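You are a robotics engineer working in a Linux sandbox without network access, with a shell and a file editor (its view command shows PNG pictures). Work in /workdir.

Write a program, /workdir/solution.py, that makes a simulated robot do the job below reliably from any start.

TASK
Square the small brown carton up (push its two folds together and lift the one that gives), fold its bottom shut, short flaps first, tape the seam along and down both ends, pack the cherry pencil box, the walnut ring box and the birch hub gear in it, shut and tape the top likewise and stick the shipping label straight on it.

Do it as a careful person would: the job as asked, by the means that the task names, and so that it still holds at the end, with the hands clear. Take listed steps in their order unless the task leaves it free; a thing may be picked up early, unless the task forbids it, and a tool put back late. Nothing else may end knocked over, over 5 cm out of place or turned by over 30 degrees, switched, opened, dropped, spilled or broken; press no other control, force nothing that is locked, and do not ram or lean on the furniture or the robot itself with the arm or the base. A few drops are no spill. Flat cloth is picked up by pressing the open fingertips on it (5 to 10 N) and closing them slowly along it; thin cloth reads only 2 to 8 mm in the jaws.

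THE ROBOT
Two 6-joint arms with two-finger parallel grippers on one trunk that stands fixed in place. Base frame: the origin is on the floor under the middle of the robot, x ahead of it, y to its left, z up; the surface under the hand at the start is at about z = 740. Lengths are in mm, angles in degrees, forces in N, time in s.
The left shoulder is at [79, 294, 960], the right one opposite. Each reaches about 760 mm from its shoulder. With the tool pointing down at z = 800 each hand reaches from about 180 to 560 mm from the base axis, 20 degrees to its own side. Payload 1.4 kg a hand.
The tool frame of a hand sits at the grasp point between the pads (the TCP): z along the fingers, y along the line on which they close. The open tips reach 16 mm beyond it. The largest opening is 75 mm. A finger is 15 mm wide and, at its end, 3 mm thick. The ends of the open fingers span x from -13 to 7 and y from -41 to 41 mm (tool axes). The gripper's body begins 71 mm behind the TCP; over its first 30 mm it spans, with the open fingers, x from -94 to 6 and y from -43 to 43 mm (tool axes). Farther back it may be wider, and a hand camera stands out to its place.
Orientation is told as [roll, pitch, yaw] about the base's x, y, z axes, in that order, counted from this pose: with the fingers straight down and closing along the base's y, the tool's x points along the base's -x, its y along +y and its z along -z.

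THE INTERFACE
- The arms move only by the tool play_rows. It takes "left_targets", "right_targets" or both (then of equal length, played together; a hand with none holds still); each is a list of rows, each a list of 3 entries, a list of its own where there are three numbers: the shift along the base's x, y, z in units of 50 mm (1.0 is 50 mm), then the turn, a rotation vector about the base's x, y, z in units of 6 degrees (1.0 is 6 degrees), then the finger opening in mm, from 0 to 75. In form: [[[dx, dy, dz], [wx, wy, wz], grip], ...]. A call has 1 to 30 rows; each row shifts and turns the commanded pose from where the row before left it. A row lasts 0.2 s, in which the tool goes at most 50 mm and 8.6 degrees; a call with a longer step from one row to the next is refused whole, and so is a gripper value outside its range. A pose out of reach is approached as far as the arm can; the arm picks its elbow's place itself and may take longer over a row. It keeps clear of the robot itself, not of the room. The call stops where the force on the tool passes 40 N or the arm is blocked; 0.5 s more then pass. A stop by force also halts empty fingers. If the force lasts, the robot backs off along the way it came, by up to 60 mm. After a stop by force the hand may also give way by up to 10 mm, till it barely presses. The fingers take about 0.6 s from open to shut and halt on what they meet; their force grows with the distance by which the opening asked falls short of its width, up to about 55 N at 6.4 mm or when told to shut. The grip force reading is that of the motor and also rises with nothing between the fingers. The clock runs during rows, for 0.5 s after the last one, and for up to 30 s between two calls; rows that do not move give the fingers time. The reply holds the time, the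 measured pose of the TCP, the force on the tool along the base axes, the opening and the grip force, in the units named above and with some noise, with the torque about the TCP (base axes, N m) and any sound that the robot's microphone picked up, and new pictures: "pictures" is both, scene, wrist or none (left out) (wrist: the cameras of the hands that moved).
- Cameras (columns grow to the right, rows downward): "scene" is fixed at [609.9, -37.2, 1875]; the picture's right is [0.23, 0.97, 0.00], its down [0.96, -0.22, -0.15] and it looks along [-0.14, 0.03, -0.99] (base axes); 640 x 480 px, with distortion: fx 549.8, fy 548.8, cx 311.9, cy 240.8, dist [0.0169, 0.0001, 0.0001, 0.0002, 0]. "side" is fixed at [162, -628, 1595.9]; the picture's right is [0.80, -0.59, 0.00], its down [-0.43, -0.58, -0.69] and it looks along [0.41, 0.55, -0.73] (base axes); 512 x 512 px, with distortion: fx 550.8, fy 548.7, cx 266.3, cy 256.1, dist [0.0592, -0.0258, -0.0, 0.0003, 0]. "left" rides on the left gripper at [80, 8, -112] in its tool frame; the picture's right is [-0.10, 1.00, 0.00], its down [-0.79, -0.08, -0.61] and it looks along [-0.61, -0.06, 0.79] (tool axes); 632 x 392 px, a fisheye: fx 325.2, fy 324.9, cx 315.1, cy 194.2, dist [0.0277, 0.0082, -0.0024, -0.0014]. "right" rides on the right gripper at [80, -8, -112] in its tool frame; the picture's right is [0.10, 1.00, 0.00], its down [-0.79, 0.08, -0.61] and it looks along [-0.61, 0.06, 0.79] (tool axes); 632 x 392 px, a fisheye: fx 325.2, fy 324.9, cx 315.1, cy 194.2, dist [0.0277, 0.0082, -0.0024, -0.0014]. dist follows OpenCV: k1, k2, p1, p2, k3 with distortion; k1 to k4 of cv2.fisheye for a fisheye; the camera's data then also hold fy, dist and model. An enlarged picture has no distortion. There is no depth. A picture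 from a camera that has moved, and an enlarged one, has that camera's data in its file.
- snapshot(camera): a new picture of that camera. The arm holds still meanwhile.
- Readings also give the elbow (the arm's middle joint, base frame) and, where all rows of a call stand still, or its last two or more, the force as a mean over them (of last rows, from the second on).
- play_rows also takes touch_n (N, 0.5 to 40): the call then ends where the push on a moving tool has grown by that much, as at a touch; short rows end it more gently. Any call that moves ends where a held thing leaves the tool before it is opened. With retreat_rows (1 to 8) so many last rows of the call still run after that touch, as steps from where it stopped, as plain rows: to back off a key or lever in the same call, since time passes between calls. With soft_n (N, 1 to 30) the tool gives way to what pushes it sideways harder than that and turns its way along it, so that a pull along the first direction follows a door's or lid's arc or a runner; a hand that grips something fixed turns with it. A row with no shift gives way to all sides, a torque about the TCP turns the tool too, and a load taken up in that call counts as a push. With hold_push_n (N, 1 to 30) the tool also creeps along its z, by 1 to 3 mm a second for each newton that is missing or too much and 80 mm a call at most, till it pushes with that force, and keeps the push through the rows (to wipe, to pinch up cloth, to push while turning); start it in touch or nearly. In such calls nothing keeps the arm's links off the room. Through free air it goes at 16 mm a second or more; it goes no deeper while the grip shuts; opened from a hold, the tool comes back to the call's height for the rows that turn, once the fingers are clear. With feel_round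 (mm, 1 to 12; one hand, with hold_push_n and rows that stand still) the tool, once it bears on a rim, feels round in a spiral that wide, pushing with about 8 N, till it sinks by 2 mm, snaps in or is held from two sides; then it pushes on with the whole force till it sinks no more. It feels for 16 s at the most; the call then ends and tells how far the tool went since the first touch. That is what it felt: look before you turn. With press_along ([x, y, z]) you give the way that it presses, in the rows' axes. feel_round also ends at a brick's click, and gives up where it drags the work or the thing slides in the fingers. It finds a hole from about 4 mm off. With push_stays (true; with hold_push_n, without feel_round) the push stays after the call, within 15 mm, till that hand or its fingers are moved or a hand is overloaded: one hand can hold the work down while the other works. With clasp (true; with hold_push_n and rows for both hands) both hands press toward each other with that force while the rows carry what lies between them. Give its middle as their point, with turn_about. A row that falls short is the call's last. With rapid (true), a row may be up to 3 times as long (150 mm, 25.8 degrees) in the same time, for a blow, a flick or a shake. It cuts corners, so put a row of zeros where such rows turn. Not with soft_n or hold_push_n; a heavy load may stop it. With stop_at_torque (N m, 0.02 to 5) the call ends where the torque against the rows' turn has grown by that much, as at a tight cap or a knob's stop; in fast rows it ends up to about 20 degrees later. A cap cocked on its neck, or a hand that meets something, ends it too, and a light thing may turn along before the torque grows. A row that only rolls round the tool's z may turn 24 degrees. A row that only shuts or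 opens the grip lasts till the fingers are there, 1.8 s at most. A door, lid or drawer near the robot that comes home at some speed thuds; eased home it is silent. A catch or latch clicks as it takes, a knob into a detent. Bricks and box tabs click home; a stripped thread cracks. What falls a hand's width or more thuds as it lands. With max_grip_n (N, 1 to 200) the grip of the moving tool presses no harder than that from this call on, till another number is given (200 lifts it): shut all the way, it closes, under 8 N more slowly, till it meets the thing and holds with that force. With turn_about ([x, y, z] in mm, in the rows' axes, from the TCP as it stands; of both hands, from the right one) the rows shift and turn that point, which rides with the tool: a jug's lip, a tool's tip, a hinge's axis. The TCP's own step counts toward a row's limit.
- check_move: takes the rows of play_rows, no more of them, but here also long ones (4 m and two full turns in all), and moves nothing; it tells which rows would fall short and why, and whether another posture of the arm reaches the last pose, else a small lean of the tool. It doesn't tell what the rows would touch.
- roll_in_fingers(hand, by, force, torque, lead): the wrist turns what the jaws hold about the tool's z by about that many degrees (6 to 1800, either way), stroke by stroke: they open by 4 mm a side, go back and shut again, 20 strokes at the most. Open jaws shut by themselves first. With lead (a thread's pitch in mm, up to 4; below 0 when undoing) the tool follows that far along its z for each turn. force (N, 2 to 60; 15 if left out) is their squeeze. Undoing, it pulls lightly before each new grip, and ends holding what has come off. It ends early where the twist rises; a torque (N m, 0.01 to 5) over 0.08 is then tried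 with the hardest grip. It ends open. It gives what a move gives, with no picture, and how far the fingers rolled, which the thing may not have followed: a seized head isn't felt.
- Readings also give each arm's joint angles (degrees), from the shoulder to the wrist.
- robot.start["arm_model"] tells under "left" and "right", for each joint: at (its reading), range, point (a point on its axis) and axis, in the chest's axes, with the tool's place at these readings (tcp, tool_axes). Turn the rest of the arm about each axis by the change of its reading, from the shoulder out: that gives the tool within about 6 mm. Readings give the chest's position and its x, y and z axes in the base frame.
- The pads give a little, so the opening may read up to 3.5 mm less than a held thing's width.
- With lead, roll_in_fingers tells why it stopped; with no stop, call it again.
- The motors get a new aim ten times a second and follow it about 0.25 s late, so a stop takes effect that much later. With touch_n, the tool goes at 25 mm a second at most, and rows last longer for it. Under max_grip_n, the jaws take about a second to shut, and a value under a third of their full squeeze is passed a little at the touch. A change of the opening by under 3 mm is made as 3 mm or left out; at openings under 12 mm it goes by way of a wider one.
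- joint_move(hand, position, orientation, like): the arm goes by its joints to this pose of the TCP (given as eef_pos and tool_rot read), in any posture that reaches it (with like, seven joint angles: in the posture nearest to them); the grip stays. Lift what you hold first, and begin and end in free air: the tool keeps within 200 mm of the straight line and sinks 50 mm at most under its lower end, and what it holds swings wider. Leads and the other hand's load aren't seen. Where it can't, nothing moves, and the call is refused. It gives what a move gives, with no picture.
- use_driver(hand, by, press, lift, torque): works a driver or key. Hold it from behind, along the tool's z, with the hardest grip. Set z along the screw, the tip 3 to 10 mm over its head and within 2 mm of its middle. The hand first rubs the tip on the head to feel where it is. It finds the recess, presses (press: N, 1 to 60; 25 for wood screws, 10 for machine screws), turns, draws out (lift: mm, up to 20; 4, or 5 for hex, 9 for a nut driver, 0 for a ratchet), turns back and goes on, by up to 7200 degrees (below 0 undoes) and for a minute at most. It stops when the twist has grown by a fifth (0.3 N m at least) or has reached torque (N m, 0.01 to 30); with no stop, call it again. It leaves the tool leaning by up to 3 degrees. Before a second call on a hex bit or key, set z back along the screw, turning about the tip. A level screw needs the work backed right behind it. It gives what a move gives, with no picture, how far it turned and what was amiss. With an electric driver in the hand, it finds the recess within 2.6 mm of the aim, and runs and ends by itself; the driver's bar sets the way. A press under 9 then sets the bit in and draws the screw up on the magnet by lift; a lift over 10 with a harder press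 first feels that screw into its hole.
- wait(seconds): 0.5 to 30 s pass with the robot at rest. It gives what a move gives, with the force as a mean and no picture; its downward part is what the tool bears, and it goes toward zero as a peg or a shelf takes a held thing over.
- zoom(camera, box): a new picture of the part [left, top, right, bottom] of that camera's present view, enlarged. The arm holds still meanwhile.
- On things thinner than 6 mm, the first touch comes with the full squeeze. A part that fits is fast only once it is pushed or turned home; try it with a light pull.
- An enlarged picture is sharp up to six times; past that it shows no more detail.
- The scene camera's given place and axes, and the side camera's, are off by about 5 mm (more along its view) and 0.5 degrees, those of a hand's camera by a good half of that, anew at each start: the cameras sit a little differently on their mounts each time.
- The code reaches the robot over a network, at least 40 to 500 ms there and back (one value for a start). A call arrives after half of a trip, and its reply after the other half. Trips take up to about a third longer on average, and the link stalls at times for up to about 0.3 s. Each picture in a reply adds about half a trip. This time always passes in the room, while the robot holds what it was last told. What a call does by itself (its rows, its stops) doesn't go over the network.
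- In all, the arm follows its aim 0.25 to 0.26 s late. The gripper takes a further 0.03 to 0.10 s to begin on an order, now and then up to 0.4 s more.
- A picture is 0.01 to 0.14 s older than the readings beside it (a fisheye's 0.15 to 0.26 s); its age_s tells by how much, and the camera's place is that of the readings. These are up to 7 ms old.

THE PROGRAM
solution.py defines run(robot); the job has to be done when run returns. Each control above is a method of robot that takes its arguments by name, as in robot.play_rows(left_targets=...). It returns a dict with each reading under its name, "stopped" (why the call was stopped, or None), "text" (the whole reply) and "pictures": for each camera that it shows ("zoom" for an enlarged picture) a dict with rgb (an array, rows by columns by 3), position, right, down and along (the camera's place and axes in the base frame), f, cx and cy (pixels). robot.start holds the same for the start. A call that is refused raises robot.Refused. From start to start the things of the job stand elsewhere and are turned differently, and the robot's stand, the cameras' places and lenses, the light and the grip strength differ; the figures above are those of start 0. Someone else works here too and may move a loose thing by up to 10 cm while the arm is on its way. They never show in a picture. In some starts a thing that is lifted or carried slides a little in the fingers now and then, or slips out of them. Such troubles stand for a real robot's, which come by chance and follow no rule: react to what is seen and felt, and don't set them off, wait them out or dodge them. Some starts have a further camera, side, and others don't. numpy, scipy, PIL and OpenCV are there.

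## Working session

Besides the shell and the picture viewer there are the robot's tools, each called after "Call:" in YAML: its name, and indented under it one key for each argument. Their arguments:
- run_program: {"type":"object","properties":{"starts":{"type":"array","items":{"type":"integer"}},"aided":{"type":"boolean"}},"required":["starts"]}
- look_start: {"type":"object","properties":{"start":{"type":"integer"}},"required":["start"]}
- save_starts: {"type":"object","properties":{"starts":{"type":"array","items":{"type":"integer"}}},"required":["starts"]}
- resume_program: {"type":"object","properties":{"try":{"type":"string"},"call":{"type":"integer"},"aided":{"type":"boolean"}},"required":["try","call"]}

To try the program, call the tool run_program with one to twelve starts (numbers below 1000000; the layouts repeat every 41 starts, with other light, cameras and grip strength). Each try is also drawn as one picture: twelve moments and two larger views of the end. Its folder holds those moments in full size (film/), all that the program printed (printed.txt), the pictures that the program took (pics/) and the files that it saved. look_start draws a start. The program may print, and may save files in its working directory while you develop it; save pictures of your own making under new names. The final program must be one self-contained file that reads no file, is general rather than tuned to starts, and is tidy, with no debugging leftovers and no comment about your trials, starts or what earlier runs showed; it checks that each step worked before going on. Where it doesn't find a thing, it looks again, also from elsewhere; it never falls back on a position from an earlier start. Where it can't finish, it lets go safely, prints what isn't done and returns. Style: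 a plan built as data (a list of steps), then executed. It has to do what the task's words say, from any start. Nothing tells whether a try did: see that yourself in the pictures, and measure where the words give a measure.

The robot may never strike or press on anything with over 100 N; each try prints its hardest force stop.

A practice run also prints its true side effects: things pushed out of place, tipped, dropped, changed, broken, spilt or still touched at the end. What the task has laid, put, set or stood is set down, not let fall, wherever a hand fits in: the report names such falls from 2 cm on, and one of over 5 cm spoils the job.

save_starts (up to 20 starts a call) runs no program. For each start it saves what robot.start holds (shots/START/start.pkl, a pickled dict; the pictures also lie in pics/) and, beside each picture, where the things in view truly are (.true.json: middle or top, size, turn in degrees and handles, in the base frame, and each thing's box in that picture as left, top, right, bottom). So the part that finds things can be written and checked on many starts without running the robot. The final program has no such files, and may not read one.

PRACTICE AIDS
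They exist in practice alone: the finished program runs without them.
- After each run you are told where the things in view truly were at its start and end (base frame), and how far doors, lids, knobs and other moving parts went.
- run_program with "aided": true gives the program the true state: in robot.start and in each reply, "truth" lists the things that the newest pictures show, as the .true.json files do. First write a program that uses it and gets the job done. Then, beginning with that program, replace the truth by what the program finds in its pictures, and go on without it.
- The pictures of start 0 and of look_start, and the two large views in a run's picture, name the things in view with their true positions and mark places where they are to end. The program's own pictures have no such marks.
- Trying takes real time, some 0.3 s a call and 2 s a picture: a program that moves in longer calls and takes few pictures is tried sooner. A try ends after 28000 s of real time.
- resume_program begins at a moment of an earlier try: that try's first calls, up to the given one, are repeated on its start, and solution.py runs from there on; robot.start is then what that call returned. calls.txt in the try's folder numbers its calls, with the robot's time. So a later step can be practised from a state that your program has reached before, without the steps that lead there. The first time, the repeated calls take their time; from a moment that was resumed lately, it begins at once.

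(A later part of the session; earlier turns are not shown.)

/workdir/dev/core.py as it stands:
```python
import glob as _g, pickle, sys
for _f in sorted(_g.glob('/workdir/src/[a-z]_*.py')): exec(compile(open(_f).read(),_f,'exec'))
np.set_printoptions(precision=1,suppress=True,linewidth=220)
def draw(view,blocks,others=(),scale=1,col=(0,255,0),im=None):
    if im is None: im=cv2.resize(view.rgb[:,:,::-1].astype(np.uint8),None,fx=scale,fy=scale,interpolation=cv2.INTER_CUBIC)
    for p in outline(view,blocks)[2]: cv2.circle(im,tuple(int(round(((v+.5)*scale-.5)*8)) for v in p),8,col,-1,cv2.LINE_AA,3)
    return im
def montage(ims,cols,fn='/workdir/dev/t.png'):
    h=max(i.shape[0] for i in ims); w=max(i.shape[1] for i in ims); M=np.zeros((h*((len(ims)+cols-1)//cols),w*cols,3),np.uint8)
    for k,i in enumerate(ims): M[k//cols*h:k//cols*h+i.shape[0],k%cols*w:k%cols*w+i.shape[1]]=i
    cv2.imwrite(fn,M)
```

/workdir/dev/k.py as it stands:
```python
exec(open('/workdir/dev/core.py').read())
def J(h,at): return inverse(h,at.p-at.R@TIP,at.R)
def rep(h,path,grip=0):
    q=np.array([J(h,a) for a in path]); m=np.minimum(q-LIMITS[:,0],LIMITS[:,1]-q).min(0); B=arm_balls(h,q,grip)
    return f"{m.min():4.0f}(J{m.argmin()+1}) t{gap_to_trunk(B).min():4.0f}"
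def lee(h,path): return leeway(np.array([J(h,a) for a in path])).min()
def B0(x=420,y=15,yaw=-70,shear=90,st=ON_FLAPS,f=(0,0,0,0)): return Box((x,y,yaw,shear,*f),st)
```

View /workdir/runs/105_start93/film.png

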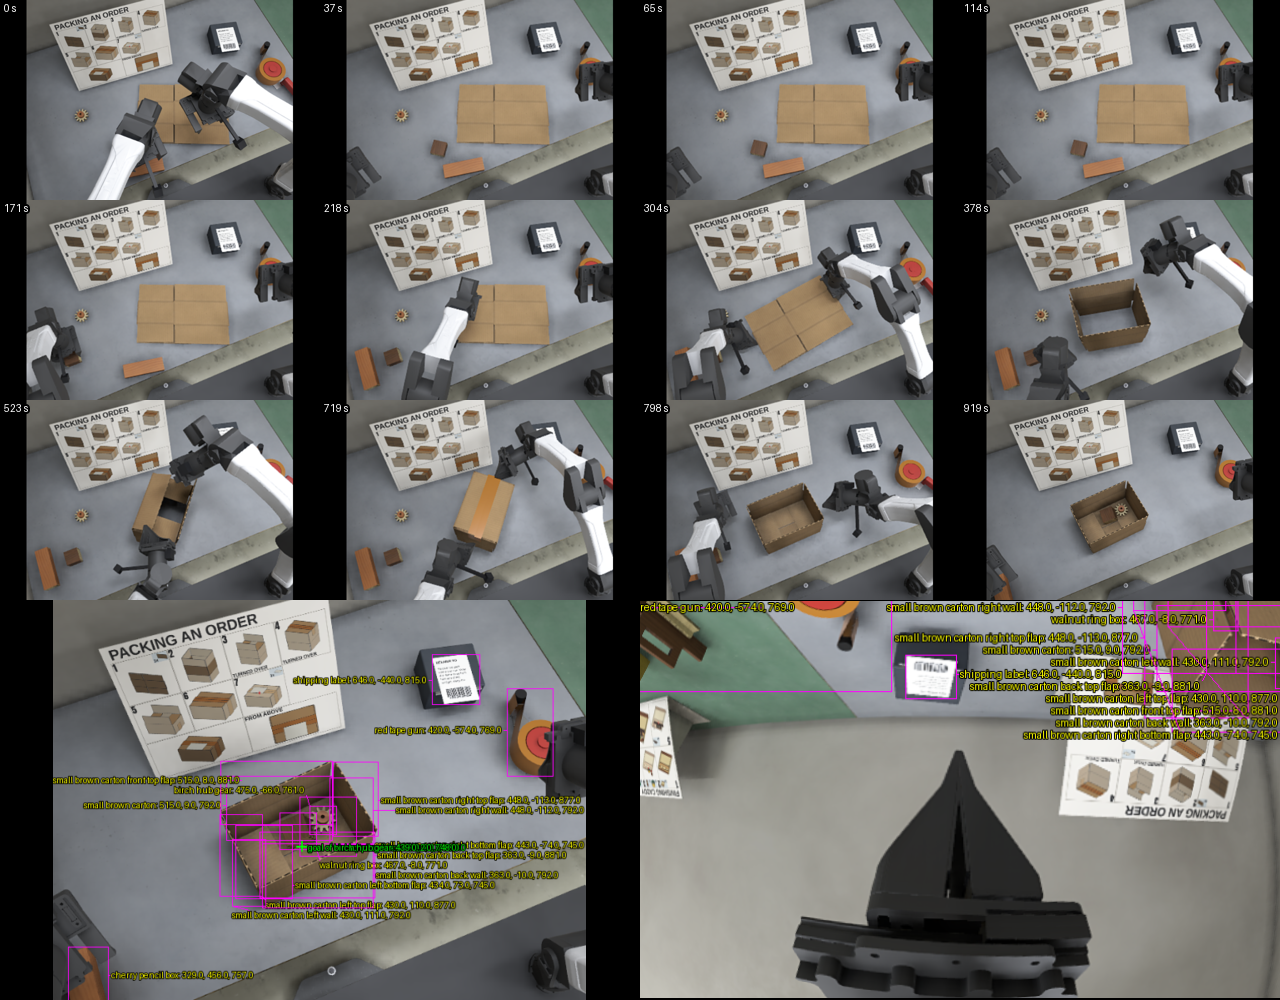

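```bash
cd /workdir && md5sum solution.py final_v2.py && cat runs/105_start93/printed.txt | tail -30 && ls runs/105_start93/pics | head -80 && cat src/j_pack.py
```

```text
78c31580bc4d5c1b509d25c3a79f1ab4  solution.py
78c31580bc4d5c1b509d25c3a79f1ab4  final_v2.py
Could not open the flat carton: the move was cut short: stopped in row 9 (right hand): the arm was blocked; the commanded pose is now the measured one.
Could not pack the pencil box: the pencil box is out of reach.
Could not pack the pencil box: the pencil box is out of reach.
Could not pack the pencil box: the pencil box is out of reach.
Not done: pack the pencil box; fold the top shut, short flaps first, and start the tape; tape the top's seam along and down both ends; lay the tape gun down; see that the top stays shut; put the tape gun back; take the label off the feeder; lay the label on the carton; press the label down; draw the hands clear.
000_left.json
000_left.png
000_right.json
000_right.png
000_scene.json
000_scene.png
000_side.json
000_side.png
005_scene.json
005_scene.png
006_left.json
006_left.png
007_right.json
007_right.png
008_scene.json
008_scene.png
011_left.json
011_left.png
015_left.json
015_left.png
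020_right.json
020_right.png
023_right.json
023_right.png
028_zoom.json
028_zoom.png
029_zoom.json
029_zoom.png
030_scene.json
030_scene.png
034_left.json
034_left.png
037_left.json
037_left.png
043_right.json
043_right.png
046_right.json
046_right.png
051_zoom.json
051_zoom.png
052_zoom.json
052_zoom.png
054_zoom.json
054_zoom.png
056_zoom.json
056_zoom.png
057_zoom.json
057_zoom.png
059_zoom.json
059_zoom.png
060_zoom.json
060_zoom.png
064_left.json
064_left.png
067_left.json
067_left.png
072_right.json
072_right.png
076_right.json
076_right.png
081_zoom.json
081_zoom.png
082_left.json
082_left.png
085_zoom.json
085_zoom.png
086_left.json
086_left.png
102_zoom.json
102_zoom.png
103_left.json
103_left.png
108_zoom.json
108_zoom.png
109_left.json
109_left.png
127_zoom.json
127_zoom.png
128_left.json
128_left.png

# ----------------------------------------------------------------------------- packing

def across(hand, thing, lean, x=0, tilt=0):
    """A hold across a thing, the fingers leaning along it, and tilted if need be."""
    return Hold(hand, thing, (x + 7 * sin(lean), 0, GRIP_HEIGHT[thing] + 7 * abs(sin(lean)) + 24 * abs(sin(tilt))),
                turn(tilt * X) @ aim(tan(lean) * X - Z, -X), worth=25 - 1.2 * abs(tilt))


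def all_holds(hand, thing):
    holds = [across(hand, thing, lean, x, tilt) for lean in (0, 20, 35, 48, -15) for x in (0, -40, 40) if abs(x) < thing.span / 3
             for tilt in ((0,) if thing is GEAR else (0, -19, 19))]
    by_hub = [Hold(hand, GEAR, (4, 0, 20), turn(a * Z) @ tool(0, lean), 25, 3) for a in (0, 15) for lean in (-15, 46, 49, 52)]
    return holds + by_hub * (thing is GEAR)


GRIP_HEIGHT = {PENCIL_BOX: 13, RING_BOX: 17, GEAR: 1}
PACKING = {GEAR: (across(LEFT, GEAR, 35), (77, 28), 14),        # the hold, the fingertips' place in the carton, their tilt
           RING_BOX: (across(LEFT, RING_BOX, 16, 20), (39, 30), 16),
           PENCIL_BOX: (across(LEFT, PENCIL_BOX, 35, 42), (72, -28), -12)}
FLOOR = TABLE + 2.5 * BOARD


def in_the_way(job):
    """Where the carton and the hands at it will sweep over the table, as long as it is still to be formed."""
    if job.box.stance == UPRIGHT:
        return []
    return [*(lying(*place, (390, 270, 60)) for place in np.linspace(job.box.numbers[:3], job.opening_place, 6)[1:]),
            lying(*job.opening_place, (530, 140, 60)), lying(*job.spot, WORK_YAW, (300, 230, 60)),
            lying(*FORMING[:2], FORMING[2] + 10, (430, 250, 60)), lying(*TURNING, (330, 220, 60))]


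def lies_ready(job, thing, place):
    """Whether the thing is out of the carton's way there, and the left hand can take it for packing."""
    box = job.box if job.box.stance == UPRIGHT else Box((*(TURNING + 15 * Y), 90, 0, 0, 0, 0), UPRIGHT)
    blocks = job.things(thing) + job.walls() + box.plates()
    return all(block.gap(thing.cover(place)) > 8 for block in in_the_way(job)) and any(
        PACKING[thing][0].ease(job, place + (0, 0, a), blocks) > 3 for a in range(0, 360, thing.period))


def lay_ready(job, thing):
    """Moves a thing, if need be from one hand to the other, to where it lies ready."""
    holds = {hand: all_holds(hand, thing) for hand in HANDS}
    for _ in range(3):
        blocks, start = job.blocks(thing), job.places[thing]
        if lies_ready(job, thing, start):
            return
        hand = LEFT if easiest(job, holds[LEFT]) else RIGHT
        job.park(OTHER[hand])
        hold = pick(job, *holds[hand])
        places = [vec(x, y, a) for x in range(240, 660, 20) for y in range(-100, 480, 20) for a in range(-90, 91, 30)]
        for place in sorted(places, key=lambda p: norm((p - (420, 330, 0)) * (1, 1, 0.3))):
            balls = thing.cover(place)
            if (job.margin(balls[:, :3]).min() > 55 and hold.ease(job, place, blocks) > 0
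                    and min(block.gap(balls) for block in blocks) > 35 and (hand == RIGHT or lies_ready(job, thing, place))):
                break
        else:
            place = start
        put(job, hold, place)
    raise Fault(f'there is no good place for the {thing.name}')


def make_room(job):
    for thing in sorted(ITEMS, key=lambda item: -job.places[item][1]):
        lay_ready(job, thing)
    job.park(*HANDS)


def inside(box, thing, up):
    """The thing held so high over its place in the carton; the hand leans so that it and its camera pass between the flaps."""
    hold, place, tilt = PACKING[thing]
    height = FLOOR + hold.tip[2] * cos(tilt) + thing.width / 2 * abs(sin(tilt)) + up
    return At(box.at(*place) * LEVEL + height * Z, turn(tilt * box.u) @ hold.at((0, 0, box.yaw)).R, None, STILL)


def bring_to_packing(job):
    """Shifts the carton unless the left hand gets into it, also if it has been nudged away a little."""
    def poses(box):
        return [inside(box, thing, up) for thing in PACKING if thing not in job.packed for up in (0, 195)]

    nudged = job.box.but(x=job.box['x'] + 7, y=job.box['y'] - 16)
    far_off = (np.abs(job.box.numbers[:3] - TURNING) > (25, 25, 8)).any()
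    if min(map(job.left.leeway, poses(nudged))) < 2 or far_off and job.ease(LEFT, poses(job.box), 75, job.things()) < 0:
        shift_box(job, TURNING + (-10, 5, 0))
        job.park(RIGHT)


def pack(job, thing):
    """Sets a thing down in the carton, on its bottom or on what lies there."""
    hold = PACKING[thing][0]
    lay_ready(job, thing)
    pick(job, hold)
    box = job.approach(lambda box: {LEFT: inside(box, thing, 195)}, shear=2)
    check_hold(job, hold)
    job.move(15, left=[inside(box, thing, 185), inside(box, thing, 150)])
    for up in (110, 55):
        job.rig.settle(LEFT)
        job.move(8, left=inside(box, thing, up))
    job.move(6, left=inside(box, thing, 1))
    job.rig.rest()
    short = job.left.now.p[2] - job.left.goal.p[2]
    if short > 35:
        raise Fault(f'the {thing.name} does not go down into the carton')
    if short > 10:
        job.move(6, left=inside(box, thing, short - 3))
    release(job, hold, 10)
    job.packed.append(thing)
    job.move(10, left=inside(box, thing, 185))
```

```bash
cd /workdir && cat src/e_job.py src/e_survey.py src/m_plan.py
```

```text
# ----------------------------------------------------------------------------- the workplace

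PARKED = vec(-10, -25, 110, 55, 90, 0)
WORK_YAW = -39.0                                        # the carton's heading at which both arms reach all they must


def together(*poses):
    """Waypoints by hand, from a row of poses of both hands."""
    return {hand: [pose[hand] for pose in poses] for hand in poses[0]}


def backed(at, by, grip=None):
    """The same pose, drawn back along the fingers."""
    return At(at.p - by * at.R[:, 2], at.R, at.grip if grip is None else grip, STILL)


def raised(at, by, grip=None):
    return At(at.p + by * Z, at.R, at.grip if grip is None else grip, STILL)


def distinct(places, apart=12):
    return [place for k, place in enumerate(places) if all(norm(place - other) > apart for other in places[:k])]


class Job:
    """The robot and what it knows of the things on the table."""

    def __init__(self, rig):
        self.rig, self.eyes, self.arms = rig, rig.eyes, rig.arms
        self.move, self.left, self.right = rig.move, rig.left, rig.right
        self.table = self.box = self.opening_place = self.spot = self.label_hold = self.label = self.held = None
        self.places, self.taken, self.packed, self.attempt = {}, {}, [], 0

    def things(self, *without):
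        return [block for thing, place in self.places.items() if thing not in without for block in thing.blocks(place)]

    def loose(self, *without):
        return self.things(*without) + (self.box.plates() if self.box else [])

    def walls(self):
        return [] if self.table is None else set_down(WALLS, *self.table)

    def blocks(self, *without):
        return self.loose(*without) + self.walls()

    def room(self, balls, places):
        """How far these balls, laid at each of the places, are from the things that must stay where they are."""
        return np.min([block.gap(laid(balls, places)) for block in self.things(*ITEMS)], 0)

    def margin(self, points):
        """How far inside the table's edges these points lie."""
        top = TABLE_TOP.model(self.table)[0]
        return (top.half - np.abs((points - top.c) @ top.axes))[..., :2].min(-1)

    def ease(self, hand, poses, opening, blocks):
        """How much the arm has to spare in these poses, in its joints and all round; below 0 they will not do."""
        q = np.array([self.arms[hand].joints(at) for at in poses])
        if leeway(q).min() < -3:
            return leeway(q).min() - 50
        balls = arm_balls(hand, q, opening)
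        room = [block.gap(balls).min() for block in blocks] + [(balls[:, 4:, 2] - balls[:, 4:, 3]).min() - TABLE + 8]
        return min(leeway(q).min() - 9, gap_to_trunk(balls).min() - 15, 2 * min(room) - 10)

    def go(self, **goals):
        for hand, goal in goals.items():
            self.rig.travel(hand, goal, self.blocks())

    def park(self, *hands):
        self.go(**{hand: PARKED for hand in hands if norm(self.arms[hand].q - PARKED) > 10})

    def draw_back(self, hand, by):
        """Back along the fingers, so far or as far as the arm reaches."""
        arm = self.arms[hand]
        ways = [backed(arm.goal, back) for back in np.linspace(by, by / 2, 6)]
        self.move(20, **{hand: max(ways, key=lambda at: min(arm.leeway(at), 2))})

    def let_go(self, hand, back=85):
        self.move(rows=3, **{hand: At(grip=30, push=STILL)})
        self.draw_back(hand, back)

    def look_from_elsewhere(self, hand, target, sights, **options):
        q, sight = self.eyes.vantage(hand, target, self.blocks(), sights, **options)
        self.go(**{hand: q})
        sights.append(sight)
        return self.eyes.look(hand)

    def fit_box(self, views, states=({},), **spread):
        """Fits the carton's outline, in one of these states; the numbers named may be about so far from what is believed."""
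        loose = dict.fromkeys(NUMBERS[4:], 1.5) if self.box.shear > 5 else {}
        spread = {'x': 12, 'y': 12, 'yaw': 5, **loose, **spread}

        def model(numbers):
            return self.box.but(**dict(zip(spread, numbers))).plates()

        guess = np.array([self.box[name] for name in spread])
        turned = [guess + a * (np.arange(len(guess)) == 2) for a in (0, -8, 8, -16, 16, -26, 26)]
        views = [view.without(self.things(PLACARD)) for view in views]
        places = distinct([guess] + [search([self.eyes.updated(view)], model, turned, grid(120, 8))[1] for view in views[:2]])
        guesses = [[state.get(name, value) for name, value in zip(spread, place)] for place in places for state in states]
        found = self.eyes.locate(views, model, guesses, list(spread.values()))
        if found is not None:
            self.box = self.box.but(**dict(zip(spread, found)))
        return found is not None

    def fit_thing(self, views, thing, least=0.55):
        place = self.places[thing]
        turned = [place + (0, 0, a) for a in np.linspace(-45, 45, 13) if abs(a) <= thing.period / 2]
        views = [view.without(self.loose(thing, PLACARD)) for view in views]
        guesses = [place] + [search([self.eyes.updated(view)], thing.model, turned, grid(130, 5), thing.kind, 5)[1]
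                             for view in views]
        found = self.eyes.locate(views, thing.model, distinct(guesses, 6), (10, 10, 6), least, kind=thing.kind)
        if found is not None:
            self.places[thing] = found
        return found is not None

    def seek(self, name, fits, middle, size, hands, free):
        """Looks from above and from these hands until the views fit; the free hands may move for a better look."""
        views, sights = [self.eyes.look(around=middle, size=size)] + [self.eyes.look(hand) for hand in hands], []
        for hand in (*free, *free, None):
            if fits(views):
                return
            if hand:
                views = [self.look_from_elsewhere(hand, middle, sights), self.eyes.look(around=middle, size=size)]
        raise Fault(f'the {name} is not to be seen')

    def find(self, thing, *hands, free=()):
        middle = thing.model(self.places[thing])[0].c
        self.seek(thing.name, lambda views: self.fit_thing(views, thing), middle, thing.span + 240, hands, free)
        return self.places[thing]

    def find_box(self, *hands, free=(), **spread):
        self.seek('carton', lambda views: self.fit_box(views, **spread), self.box.middle, 520, hands, free)
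        return self.box

    def approach(self, poses, **spread):
        """Brings hands to their poses at the carton and looks from there; goes again if it is not where it was."""
        for _ in range(3):
            goals = poses(self.box)
            self.go(**goals)
            again = poses(self.find_box(*goals, **spread))
            if all(norm(again[hand].p - goals[hand].p) < 30 for hand in goals):
                return self.box
        raise Fault('the carton does not stay where it is')

    def study_box(self, hands=HANDS, looks=2, **spread):
        """Looks at the carton from several sides, which also tells where the hands truly are."""
        views, sights = [self.eyes.look(around=self.box.middle, size=520)], []
        for hand in hands:
            for _ in range(looks):
                views.append(self.look_from_elsewhere(hand, self.box.middle, sights))
            self.park(hand)
        if not self.fit_box(views, **spread):
            self.find_box(free=hands, **spread)
        return self.box


# ----------------------------------------------------------------------------- picking and putting

class Hold:
    """A hand's hold on a thing: the fingertips and the tool axes, in the thing's own axes."""

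    def __init__(self, hand, thing, tip, R, width=None, worth=25):
        self.hand, self.thing, self.tip, self.R, self.worth = hand, thing, vec(*tip), R, worth
        self.width = width or thing.width
        self.opening = min(75, self.width + 30)

    def at(self, place, up=0, back=0, grip=None):
        axes = turn(place[2] * Z)
        return backed(At(vec(place[0], place[1], TABLE + up) + axes @ self.tip, axes @ self.R), back, grip)

    def in_hand(self, points):
        return (points - self.tip) @ self.R + TIP

    def slipped(self, shift, spin):
        """This hold after the thing has slid in the fingers, and turned about their pads."""
        pads, back = self.tip - 18 * self.R[:, 2], turn(-spin)
        return Hold(self.hand, self.thing, pads + back @ (self.tip - pads - shift), back @ self.R, self.width)

    def cargo(self):
        return np.c_[self.in_hand(self.thing.balls[:, :3]), self.thing.balls[:, 3]]

    def ease(self, job, place, blocks):
        return job.ease(self.hand, [self.at(place, *offset) for offset in ((0, 0), (25, 70))], self.opening, blocks)


def easiest(job, holds):
    """Of these holds on a thing, the easiest and the thing's place as it counts for that hold; None if none will do."""
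    thing, blocks = holds[0].thing, job.blocks(holds[0].thing)
    ways = [(hold, job.places[thing] + (0, 0, a)) for hold in holds for a in range(0, 360, thing.period)]
    ease = [min(hold.ease(job, place, blocks), hold.worth) for hold, place in ways]
    return ways[np.argmax(ease)] if max(ease) >= 0 else None


def with_room(job, thing, place):
    """A place near this one from which the thing can be lifted straight up."""
    shifts = np.array([shift for shift in grid(30, 5) if norm(shift) <= 30])
    balls = np.concatenate([thing.cover(place + shifts) + (0, 0, up, 0) for up in (0, 25, 50)], -2)
    room = np.min([block.gap(balls) for block in job.things(thing)], 0)
    return place + shifts[np.argmax(np.minimum(room, 14) - 0.2 * norm(shifts))]


def holds_it(job, hold):
    return -5 < job.arms[hold.hand].width - hold.width < 4


def check_hold(job, hold):
    if not holds_it(job, hold):
        raise Fault(f'the {hold.thing.name} is not in the fingers')


def reach_for(job, hold):
    """Brings the open fingers round a thing, looking on the way; false if it is not where it was."""
    hand, thing = hold.hand, hold.thing
    job.go(**{hand: hold.at(job.places[thing], 25, 70, hold.opening)})
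    for speed, offsets in ((15, [(25, 40), (25, 10)]), (8, [(0, 0)])):
        before, q = job.places[thing], job.arms[hand].q
        place = job.find(thing, hand, free=[hand])
        if norm(hold.at(place).p - hold.at(before).p) > 20 or abs(place[2] - before[2]) > 20:
            return False
        if norm(job.arms[hand].q - q) > 15:
            job.go(**{hand: hold.at(place, 25, 70)})
            job.move(15, **{hand: hold.at(place, 25, 10)})
        job.move(speed, **{hand: [hold.at(place, *offset) for offset in offsets]})
        job.rig.settle(hand, within=2.5)
    return True


def grasp(job, *holds):
    """Shuts the fingers on a thing that lies on the table, by one of these holds."""
    thing = holds[0].thing
    for _ in range(6):
        if not (way := easiest(job, holds)):
            raise Fault(f'the {thing.name} is out of reach')
        hold, job.places[thing] = way
        if not reach_for(job, hold):
            continue
        hand, arm = hold.hand, job.arms[hold.hand]
        job.move(rows=5, **{hand: At(grip=0)})
        if holds_it(job, hold):
            job.held, arm.load, arm.cargo = hold, (thing.weight, hold.in_hand(thing.middle)), hold.cargo()
            job.taken.setdefault(thing, []).append(job.places.pop(thing))
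            return hold
        job.move(rows=3, **{hand: At(grip=hold.opening)})
        job.move(20, **{hand: hold.at(job.places[thing], 25, 70)})
    raise Fault(f'the {thing.name} could not be taken')


def lift(job, hold):
    place = with_room(job, hold.thing, job.taken[hold.thing][-1])
    job.move(15, **{hold.hand: [hold.at(place, 5), hold.at(place, 30), hold.at(place, 50, 60)]})
    check_hold(job, hold)
    return hold


def pick(job, *holds):
    return lift(job, grasp(job, *holds))


def release(job, hold, by):
    arm = job.arms[hold.hand]
    check_hold(job, hold)
    job.held = arm.load = arm.cargo = None
    job.move(rows=2, **{hold.hand: At(push=-1 * Z)})
    job.move(rows=4, **{hold.hand: At(grip=min(75, hold.width + by), push=STILL)})


def put(job, hold, place):
    """Sets what is held down on the table."""
    hand = hold.hand
    job.arms[hand].point = TIP
    job.go(**{hand: hold.at(place, 50, 60)})
    job.move(15, **{hand: [hold.at(place, 30), hold.at(place, 15)]})
    job.move(5, **{hand: hold.at(place)})
    release(job, hold, 30)
    job.move(20, **{hand: hold.at(place, 25, 70)})
    job.places[hold.thing] = np.array(place, float)

# ----------------------------------------------------------------------------- the survey

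LOOKOUTS = {LEFT: ((-120, 380), (60, 230)), RIGHT: ((-120, -430), (60, -230))}      # places on the table, in its axes


def find_table(job):
    """Finds the placard, and from there the table, whose back and left edges are walls."""
    def fitted(thing, views, guesses, reach):
        found = [search(some, thing.model, guesses, grid(reach, 13), thing.kind, 13)[1]
                 for some in (views, views[:1], views[1:3])]
        return job.eyes.locate(views, thing.model, found, (20, 20, 4), 0.45, kind=thing.kind)

    views = []
    for swing in (0, -25, 12):
        job.go(**dict.fromkeys(HANDS, PARKED - swing * np.eye(6)[0]))
        views = [job.eyes.look(camera) for camera in ('scene', *HANDS)] + views
        placard = fitted(PLACARD, views, [vec(700, -100, a) for a in range(-48, 49, 6)], 420)
        if placard is not None:
            job.places[PLACARD] = placard
            guesses = [placard - 220 * heading(placard[2]) + a * Z for a in range(-16, 17, 2)]
            job.table = fitted(TABLE_TOP, [view.without(job.things()) for view in views], guesses, 200)
            if job.table is not None:
                return
    raise Fault('the table is not to be seen')


def scan(job, view, thing, yaws):
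    """The places on the table where a view may show a thing, each with how well it does."""
    step, view = np.clip(thing.span / 25, 5, 10), job.eyes.updated(view).without(job.loose())
    spots = grid(900, step) + job.table * LEVEL + TABLE * Z
    pixels = view.project(spots + thing.shape[0].c[2] * Z)
    near = ndimage.maximum_filter(np.where(view.hidden, 0, view.image(thing.kind)), 15)
    spots = spots[view.shows(pixels) & (job.margin(spots) > 0) & (sample(near, pixels) > 0.4)]
    tiles = [spots[(spots // 200 == tile).all(1)] for tile in np.unique(spots // 200, axis=0)]
    return [search([view], thing.rough, [vec(*tile.mean(0)[:2], a) for a in yaws], tile - tile.mean(0), thing.kind, step)
            for tile in tiles]


def look_round(job, sights):
    views = [job.eyes.look()]
    for hand, spots in LOOKOUTS.items():
        for x, y in spots:
            target = set_down([standing(x, y, STILL)], *job.table)[0].c
            earlier = sights.setdefault((x, y), [])
            views.append(job.look_from_elsewhere(hand, target, earlier, distance=(400, 560), height=(45, 85)))
        job.park(hand)
    return views


def discover(job, thing, views, sights):
    """Searches the whole table for a thing, and has a closer look at the likeliest places."""
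    yaws = job.table[2] + (np.arange(-54, 55, 6) if thing.period == 360 else np.arange(0, thing.period, 6))
    for looked in range(3):
        found = sorted(((*f, view) for view in views for f in scan(job, view, thing, yaws)), key=lambda f: -f[0])
        for _, place, view in [f for f in found if f[0] > 0.45 - 0.06 * looked][:3]:
            job.places[thing], closer = place, job.eyes.look(around=thing.model(place)[0].c, size=thing.span + 240)
            if job.fit_thing([view, closer], thing, 0.66 - 0.06 * looked):
                return
            del job.places[thing]
        views[:] = views[-5:] + look_round(job, sights)
    raise Fault(f'the {thing.name} is not to be seen')


def survey(job):
    """Finds everything; what is found is left out of the search for the rest."""
    sights = {}
    views = look_round(job, sights)
    for thing in (FLAT_CARTON, GUN, LABEL, *ITEMS):
        discover(job, thing, views, sights)
    x, y, yaw = job.places.pop(FLAT_CARTON)
    job.box = max((flat_box(x, y, wrap(yaw + a)) for a in (0, 180)), key=lambda box: slots_shown(job, box, views))


def slots_shown(job, box, views):
    """How dark the flat carton is where the slots between its upper flaps should be."""
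    points = np.array([[box.at(-35 + off, 3, up) for up in (*range(15, 70, 6), *range(-170, -110, 6))] for off in range(-15, 16)])
    darkness = []
    for view in map(job.eyes.updated, views):
        pixels = view.project(points)
        whole = view.shows(pixels).all(0)
        if whole.sum() > 6:
            profile = sample(view.rgb.sum(-1), pixels[:, whole]).mean(1)
            darkness.append(1 - profile.min() / np.median(profile))
    return np.mean(darkness or [0])

# ----------------------------------------------------------------------------- the plan

def choose_places(job):
    """Within what the arms can reach, where to open the carton and where to shut it, clear of the things that stay."""
    def roomiest(balls, liked, xs, ys, dislike):
        places = np.array([(x, y, liked[2]) for x in xs for y in ys], float)
        return places[np.argmax(np.minimum(job.room(np.array(balls), places), 35) - norm((places - liked) * dislike))]

    fingers = [(x, y, z, r) for x in (-205, 205) for y, z, r in ((0, 15, 15), (20, 55, 25), (70, 80, 20), (50, 110, 45))]
    job.opening_place = roomiest([*FLAT_CARTON.balls, *fingers], (435, -50, -85),
                                 range(410, 436, 5), range(-100, 61, 10), (0.3, 0.05, 0))
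    corners = [(x, y, z, 3) for x in (-113, 113) for y in (-78, -40, 0, 40, 78) for z in (3, 70)]
    gun = [(147, y, 54, 14) for y in (-20, 20)] + [(206, 0, 160, 60)]
    job.spot = roomiest(corners + gun, (432, -55, WORK_YAW), range(402, 443, 5), range(-75, -34, 5), (0.4, 0.4, 0))[:2]


class Step:
    """Actions that are tried again from the first if one of them fails, after those that make good the failure."""

    def __init__(self, text, *actions, remedy=(), tries=3):
        self.text, self.actions, self.remedy, self.tries = text, actions, remedy, tries


def shutting(end):
    return [Step(f'fold the {end} shut, short flaps first, and start the tape', *FOLDING, take_gun, start_tape, tries=4),
            Step(f"tape the {end}'s seam along and down both ends", *TAPING, remedy=[start_afresh]),
            Step('lay the tape gun down', lay_gun_down),
            Step(f'see that the {end} stays shut', check_shut, remedy=[start_afresh, *TAPING, lay_gun_down], tries=2)]


PLAN = [Step('find the table', find_table),
        Step('find the things on it', survey),
        Step('choose the places of work', choose_places, Job.study_box),
        Step('move the goods out of the way', make_room),
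        Step('open the flat carton', open_flat, tries=5),
        Step('stand it bottom up', stand_on_flaps),
        Step('square it up', square_up),
        *(Step(f'crease the {flap} short flap', partial(crease_short_flap, flap=flap)) for flap in (RIGHT, LEFT)),
        Step('turn the tape gun for the taping', turn_gun),
        *shutting('bottom'),
        Step('turn the carton over', bring_to_turning, turn_over),
        *(Step(f'pack the {thing.name}', bring_to_packing, partial(pack, thing=thing)) for thing in PACKING),
        *shutting('top'),
        Step('put the tape gun back', return_gun),
        Step('take the label off the feeder', take_label),
        Step('lay the label on the carton', lay_label),
        Step('press the label down', press_label),
        Step('draw the hands clear', lambda job: job.park(*HANDS))]

LET_GO = [dict(zip(NUMBERS[4:], angles)) for angles in            # how the flaps come to rest when the shutting is broken off
          ((24, 24, 0, 0), (55, 55, 0, 0), (88, 55, 0, 0), (88, 86, 0, 30), (88, 88, 25, 33), (88, 88, 48, 33), (88, 88, 48, 48))]


def back_off(job, hand):
    """Lets go and draws the hand clear; what it carries is put back."""
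    arm = job.arms[hand]
    job.move(rows=3, **{hand: At(arm.now.p, push=STILL)})
    if job.held and job.held.hand == hand and holds_it(job, job.held):
        ways = [raised(arm.goal, up) for up in np.linspace(max(TABLE + 230 - arm.goal.p[2], 0), 0, 8)]
        job.move(10, **{hand: max(ways, key=lambda at: min(arm.leeway(at), 3))})
        put(job, job.held, job.taken[job.held.thing][-1])
    if job.held and job.held.hand == hand:
        job.held = None
    arm.point, arm.load, arm.cargo = TIP, None, None
    if job.rig.gap(hand, arm.q, arm.grip, job.loose()) < 30:
        job.move(rows=3, **{hand: At(grip=min(75, arm.width + 25) * (arm.width > 1.2))})
        ways = [raised(backed(arm.goal, back), up) for back, up in ((60, 0), (45, 25), (25, 50), (0, 60))]
        spare = [min(arm.leeway(at), job.rig.gap(hand, arm.joints(at), arm.grip, []) - 20, 0) for at in ways]
        job.move(15, **{hand: ways[np.argmax(spare)]})


def let_go_of_all(job):
    """Frees and parks both hands, as far as that can be done; once more if a thing is still held."""
    for _ in range(2):
        for action, hand in itertools.product((back_off, Job.park), (RIGHT, LEFT)):
            try:
                action(job, hand)
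            except Fault as fault:
                print(f'The {hand} hand is not clear: {fault}.')
        if not job.held:
            break


def look_again(job):
    if job.held:
        raise Fault(f'the {job.held.thing.name} cannot be set down')
    for thing in job.taken:
        if thing not in job.places and thing not in job.packed:
            discover(job, thing, look_round(job, {}), {})
    if job.box and job.box.shear > 70 and job.box[RIGHT] > 10:
        job.study_box(looks=1, states=[{}, *LET_GO], shear=4, **dict.fromkeys(NUMBERS[4:], 8))
    elif job.box:
        job.find_box(free=HANDS, shear=5)


def carry_out(job, step):
    for job.attempt in range(step.tries):
        try:
            for action in [look_again, *step.remedy, *step.actions] if job.attempt else step.actions:
                action(job)
            return True
        except (Fault, ValueError) as fault:
            print(f'Could not {step.text}: {fault}.')
            let_go_of_all(job)
    return False


def run(robot):
    job = Job(Rig(robot))
    for done, step in enumerate(PLAN):
        if not carry_out(job, step):
            print('Not done: ' + '; '.join(step.text for step in PLAN[done:]) + '.')
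            return
    print('The carton is packed, taped and labelled.')
```

```bash
cd /workdir && ls runs/105_start93 runs/105_start93/film && cat runs/105_start93/calls.txt | cut -c1-170 | sed -n 1,110p
```

```text
runs/105_start93:
calls.txt
film
film.png
pics
printed.txt
solution.py

runs/105_start93/film:
00_0s.png
01_37s.png
02_65s.png
03_114s.png
04_171s.png
05_218s.png
06_304s.png
07_378s.png
08_523s.png
09_719s.png
10_798s.png
11_919s.png
1 2.8 s play_rows
2 5.5 s play_rows
3 6.8 s wait
4 6.9 s snapshot
5 7.1 s snapshot
6 7.3 s snapshot
7 19.9 s snapshot
8 21.9 s play_rows
9 23.2 s wait
10 23.3 s snapshot
11 25.2 s play_rows
12 26.5 s wait
13 26.6 s snapshot
14 29.4 s play_rows
15 30.9 s play_rows
16 32.2 s wait
17 32.3 s snapshot
18 34.1 s play_rows
19 35.4 s wait
20 35.5 s snapshot
21 37.2 s play_rows
22 43.8 s wait
23 43.9 s zoom
24 47.3 s zoom
25 50.8 s snapshot
26 55.2 s play_rows
27 56.5 s wait
28 56.6 s snapshot
29 59.0 s play_rows
30 60.3 s wait
31 60.5 s snapshot
32 65.4 s play_rows
33 69.4 s play_rows
34 70.8 s wait
35 70.9 s snapshot
36 72.9 s play_rows
37 74.2 s wait
38 74.3 s snapshot
39 79.1 s play_rows
40 89.7 s wait
41 89.8 s zoom
42 95.4 s zoom
43 106.0 s zoom
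44 110.5 s zoom
45 114.0 s zoom
46 117.2 s zoom
47 118.8 s zoom
48 122.5 s play_rows
49 123.8 s wait
50 124.0 s snapshot
51 126.5 s play_rows
52 127.8 s wait
53 127.9 s snapshot
54 132.4 s play_rows
55 135.1 s play_rows
56 136.4 s wait
57 136.5 s snapshot
58 138.9 s play_rows
59 140.2 s wait
60 140.3 s snapshot
61 145.2 s play_rows
62 149.8 s play_rows
63 151.2 s wait
64 151.3 s zoom
65 151.5 s snapshot
66 155.4 s play_rows
67 156.7 s wait
68 156.8 s zoom
69 157.1 s snapshot
70 161.4 s play_rows
71 162.7 s wait
72 164.4 s play_rows
73 166.8 s play_rows
74 169.3 s play_rows
75 171.3 s play_rows
76 172.6 s play_rows
77 173.6 s play_rows
78 175.1 s play_rows
79 176.7 s play_rows
80 181.7 s play_rows
81 183.0 s wait
82 183.2 s zoom
83 183.4 s snapshot
84 187.1 s play_rows
85 188.4 s wait
86 189.2 s play_rows
87 190.5 s wait
88 190.7 s zoom
89 190.9 s snapshot
90 194.5 s play_rows
91 195.8 s wait
92 197.5 s play_rows
93 199.9 s play_rows
94 204.3 s play_rows
95 206.4 s play_rows
96 207.8 s play_rows
97 208.8 s play_rows
98 210.3 s play_rows
99 211.9 s play_rows
100 214.4 s play_rows
101 218.4 s play_rows
102 221.1 s play_rows
103 222.4 s wait
104 222.5 s zoom
105 222.7 s snapshot
106 222.9 s snapshot
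107 225.4 s play_rows
108 226.9 s play_rows
109 228.3 s play_rows
110 232.4 s play_rows
```

```bash
cd /workdir && cat dev/a17.py; cat dev/mv.py; cat dev/st.py | head -40
```

```text
exec(open('/workdir/dev/st.py').read())
LAY=pickle.load(open('/workdir/dev/lay.pkl','rb')); L=LAY[11]; print(L['table'])
FR.start=pickle.load(open('/workdir/shots/11/start.pkl','rb')); j=Job(Rig(FR)); j.table=L['table']; j.box=Box((439,2,-85,92,0,0,0,0),UPRIGHT)
j.places={PLACARD:L['placard'],LABEL:L['label'],GUN:vec(420,-574,23)}
for p in ((329,456,1),(326,450,1),(320,440,0),(330,462,1),(330,470,1)):
    j.places[PENCIL_BOX]=vec(*p); bl=j.blocks(PENCIL_BOX)
    print(p, round(PACKING[PENCIL_BOX][0].ease(j,vec(*p),bl),1), sorted((round(h.ease(j,vec(*p),bl),1) for h in all_holds(LEFT,PENCIL_BOX)),reverse=True)[:5])
exec(open('/workdir/dev/core.py').read())
import glob
k=float(sys.argv[1]); n=int(sys.argv[2]); ims=[]
for a in sys.argv[3:]:
    for f in sorted(glob.glob('/workdir/runs/'+a)):
        im=cv2.imread(f); im=cv2.resize(im,None,fx=k*480/im.shape[0],fy=k*480/im.shape[0],interpolation=cv2.INTER_AREA); cv2.putText(im,f.split('start')[1][:22],(4,16),0,.5,(0,255,255),1); ims.append(im)
montage(ims,n)
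# load a logged state offline: job = state(run, call)
exec(open('/workdir/dev/k.py').read())
_h=open('/workdir/dev/harness.py').read(); exec(_h[_h.index('THINGS ='):_h.index('class DevRig')])
class FR: Refused=RuntimeError
def state(run,n):
    st=load_states(run); n=max(k for k in st if k<=n); d=_dec(pickle.loads(st[n])); FR.start=pickle.load(open(f'/workdir/shots/0/start.pkl','rb'))
    r=Rig(FR); r.arms=d['arms']; r.left,r.right=r.arms[LEFT],r.arms[RIGHT]; j=Job(r); j.__dict__.update(d['mem'].get('job',{})); return j
```

```bash
cd /workdir && python3 dev/mv.py 1.0 3 '105_start93/film/00*' '105_start93/film/04*' '105_start93/film/05*' '105_start93/film/06*' '105_start93/film/08*' '105_start93/film/11*'; python3 dev/a17.py
```

```text
[ 584.2 -125.     0. ]
(329, 456, 1) -125.3 [np.float64(-57.1), np.float64(-57.5), np.float64(-57.7), np.float64(-58.5), np.float64(-59.1)]
(326, 450, 1) -112.0 [np.float64(-45.1), np.float64(-45.7), np.float64(-46.5), np.float64(-47.1), np.float64(-47.1)]
(320, 440, 0) -92.9 [np.float64(-26.7), np.float64(-26.7), np.float64(-26.7), np.float64(-26.8), np.float64(-26.8)]
(330, 462, 1) -139.0 [np.float64(-59.1), np.float64(-69.1), np.float64(-69.7), np.float64(-70.5), np.float64(-71.1)]
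(330, 470, 1) -157.5 [np.float64(-61.0), np.float64(-85.1), np.float64(-85.7), np.float64(-86.5), np.float64(-87.1)]
```

View /workdir/dev/t.png

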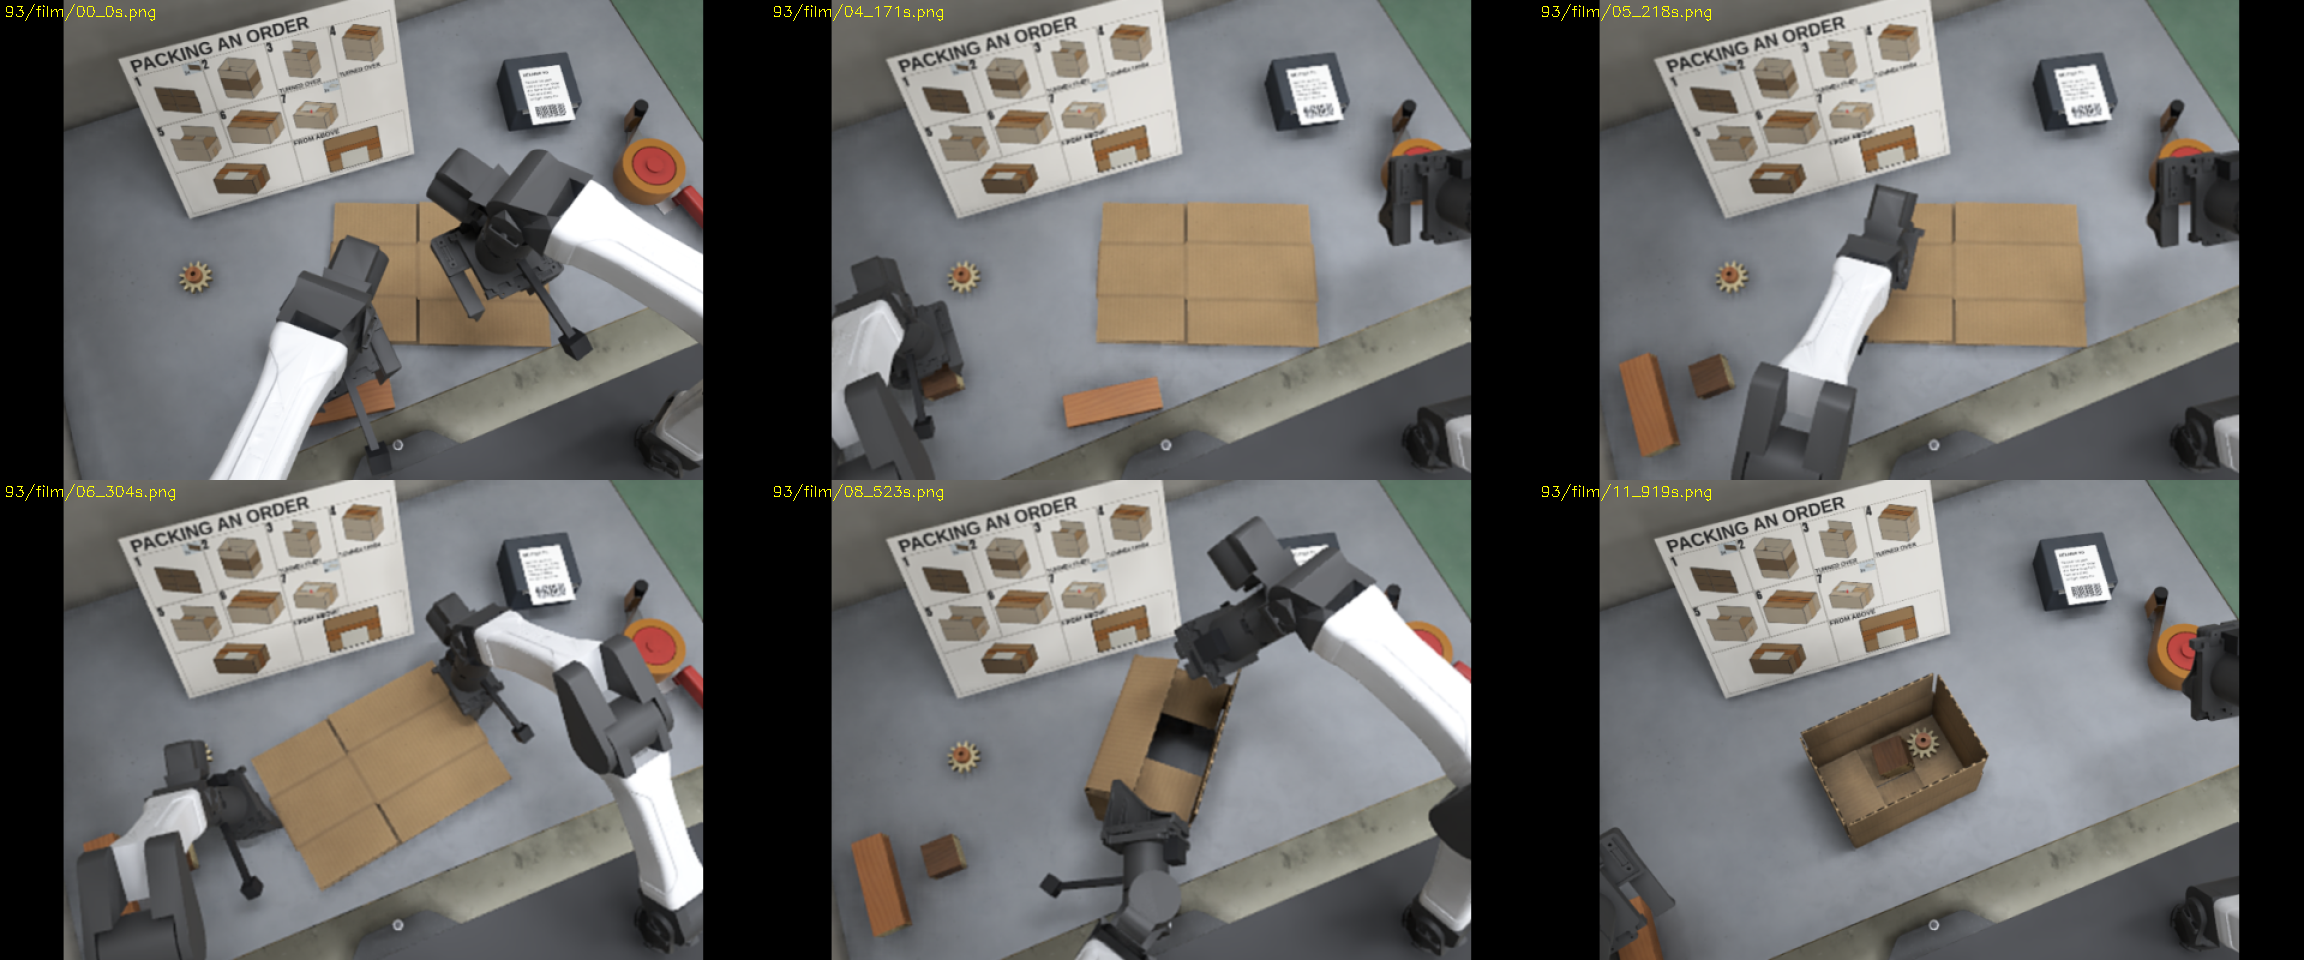

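Call:
save_starts:
  starts: [93]

```text
shots/93: start.pkl, pics/000_scene.true.json, pics/000_right.true.json, pics/000_left.true.json, pics/000_side.true.json
```

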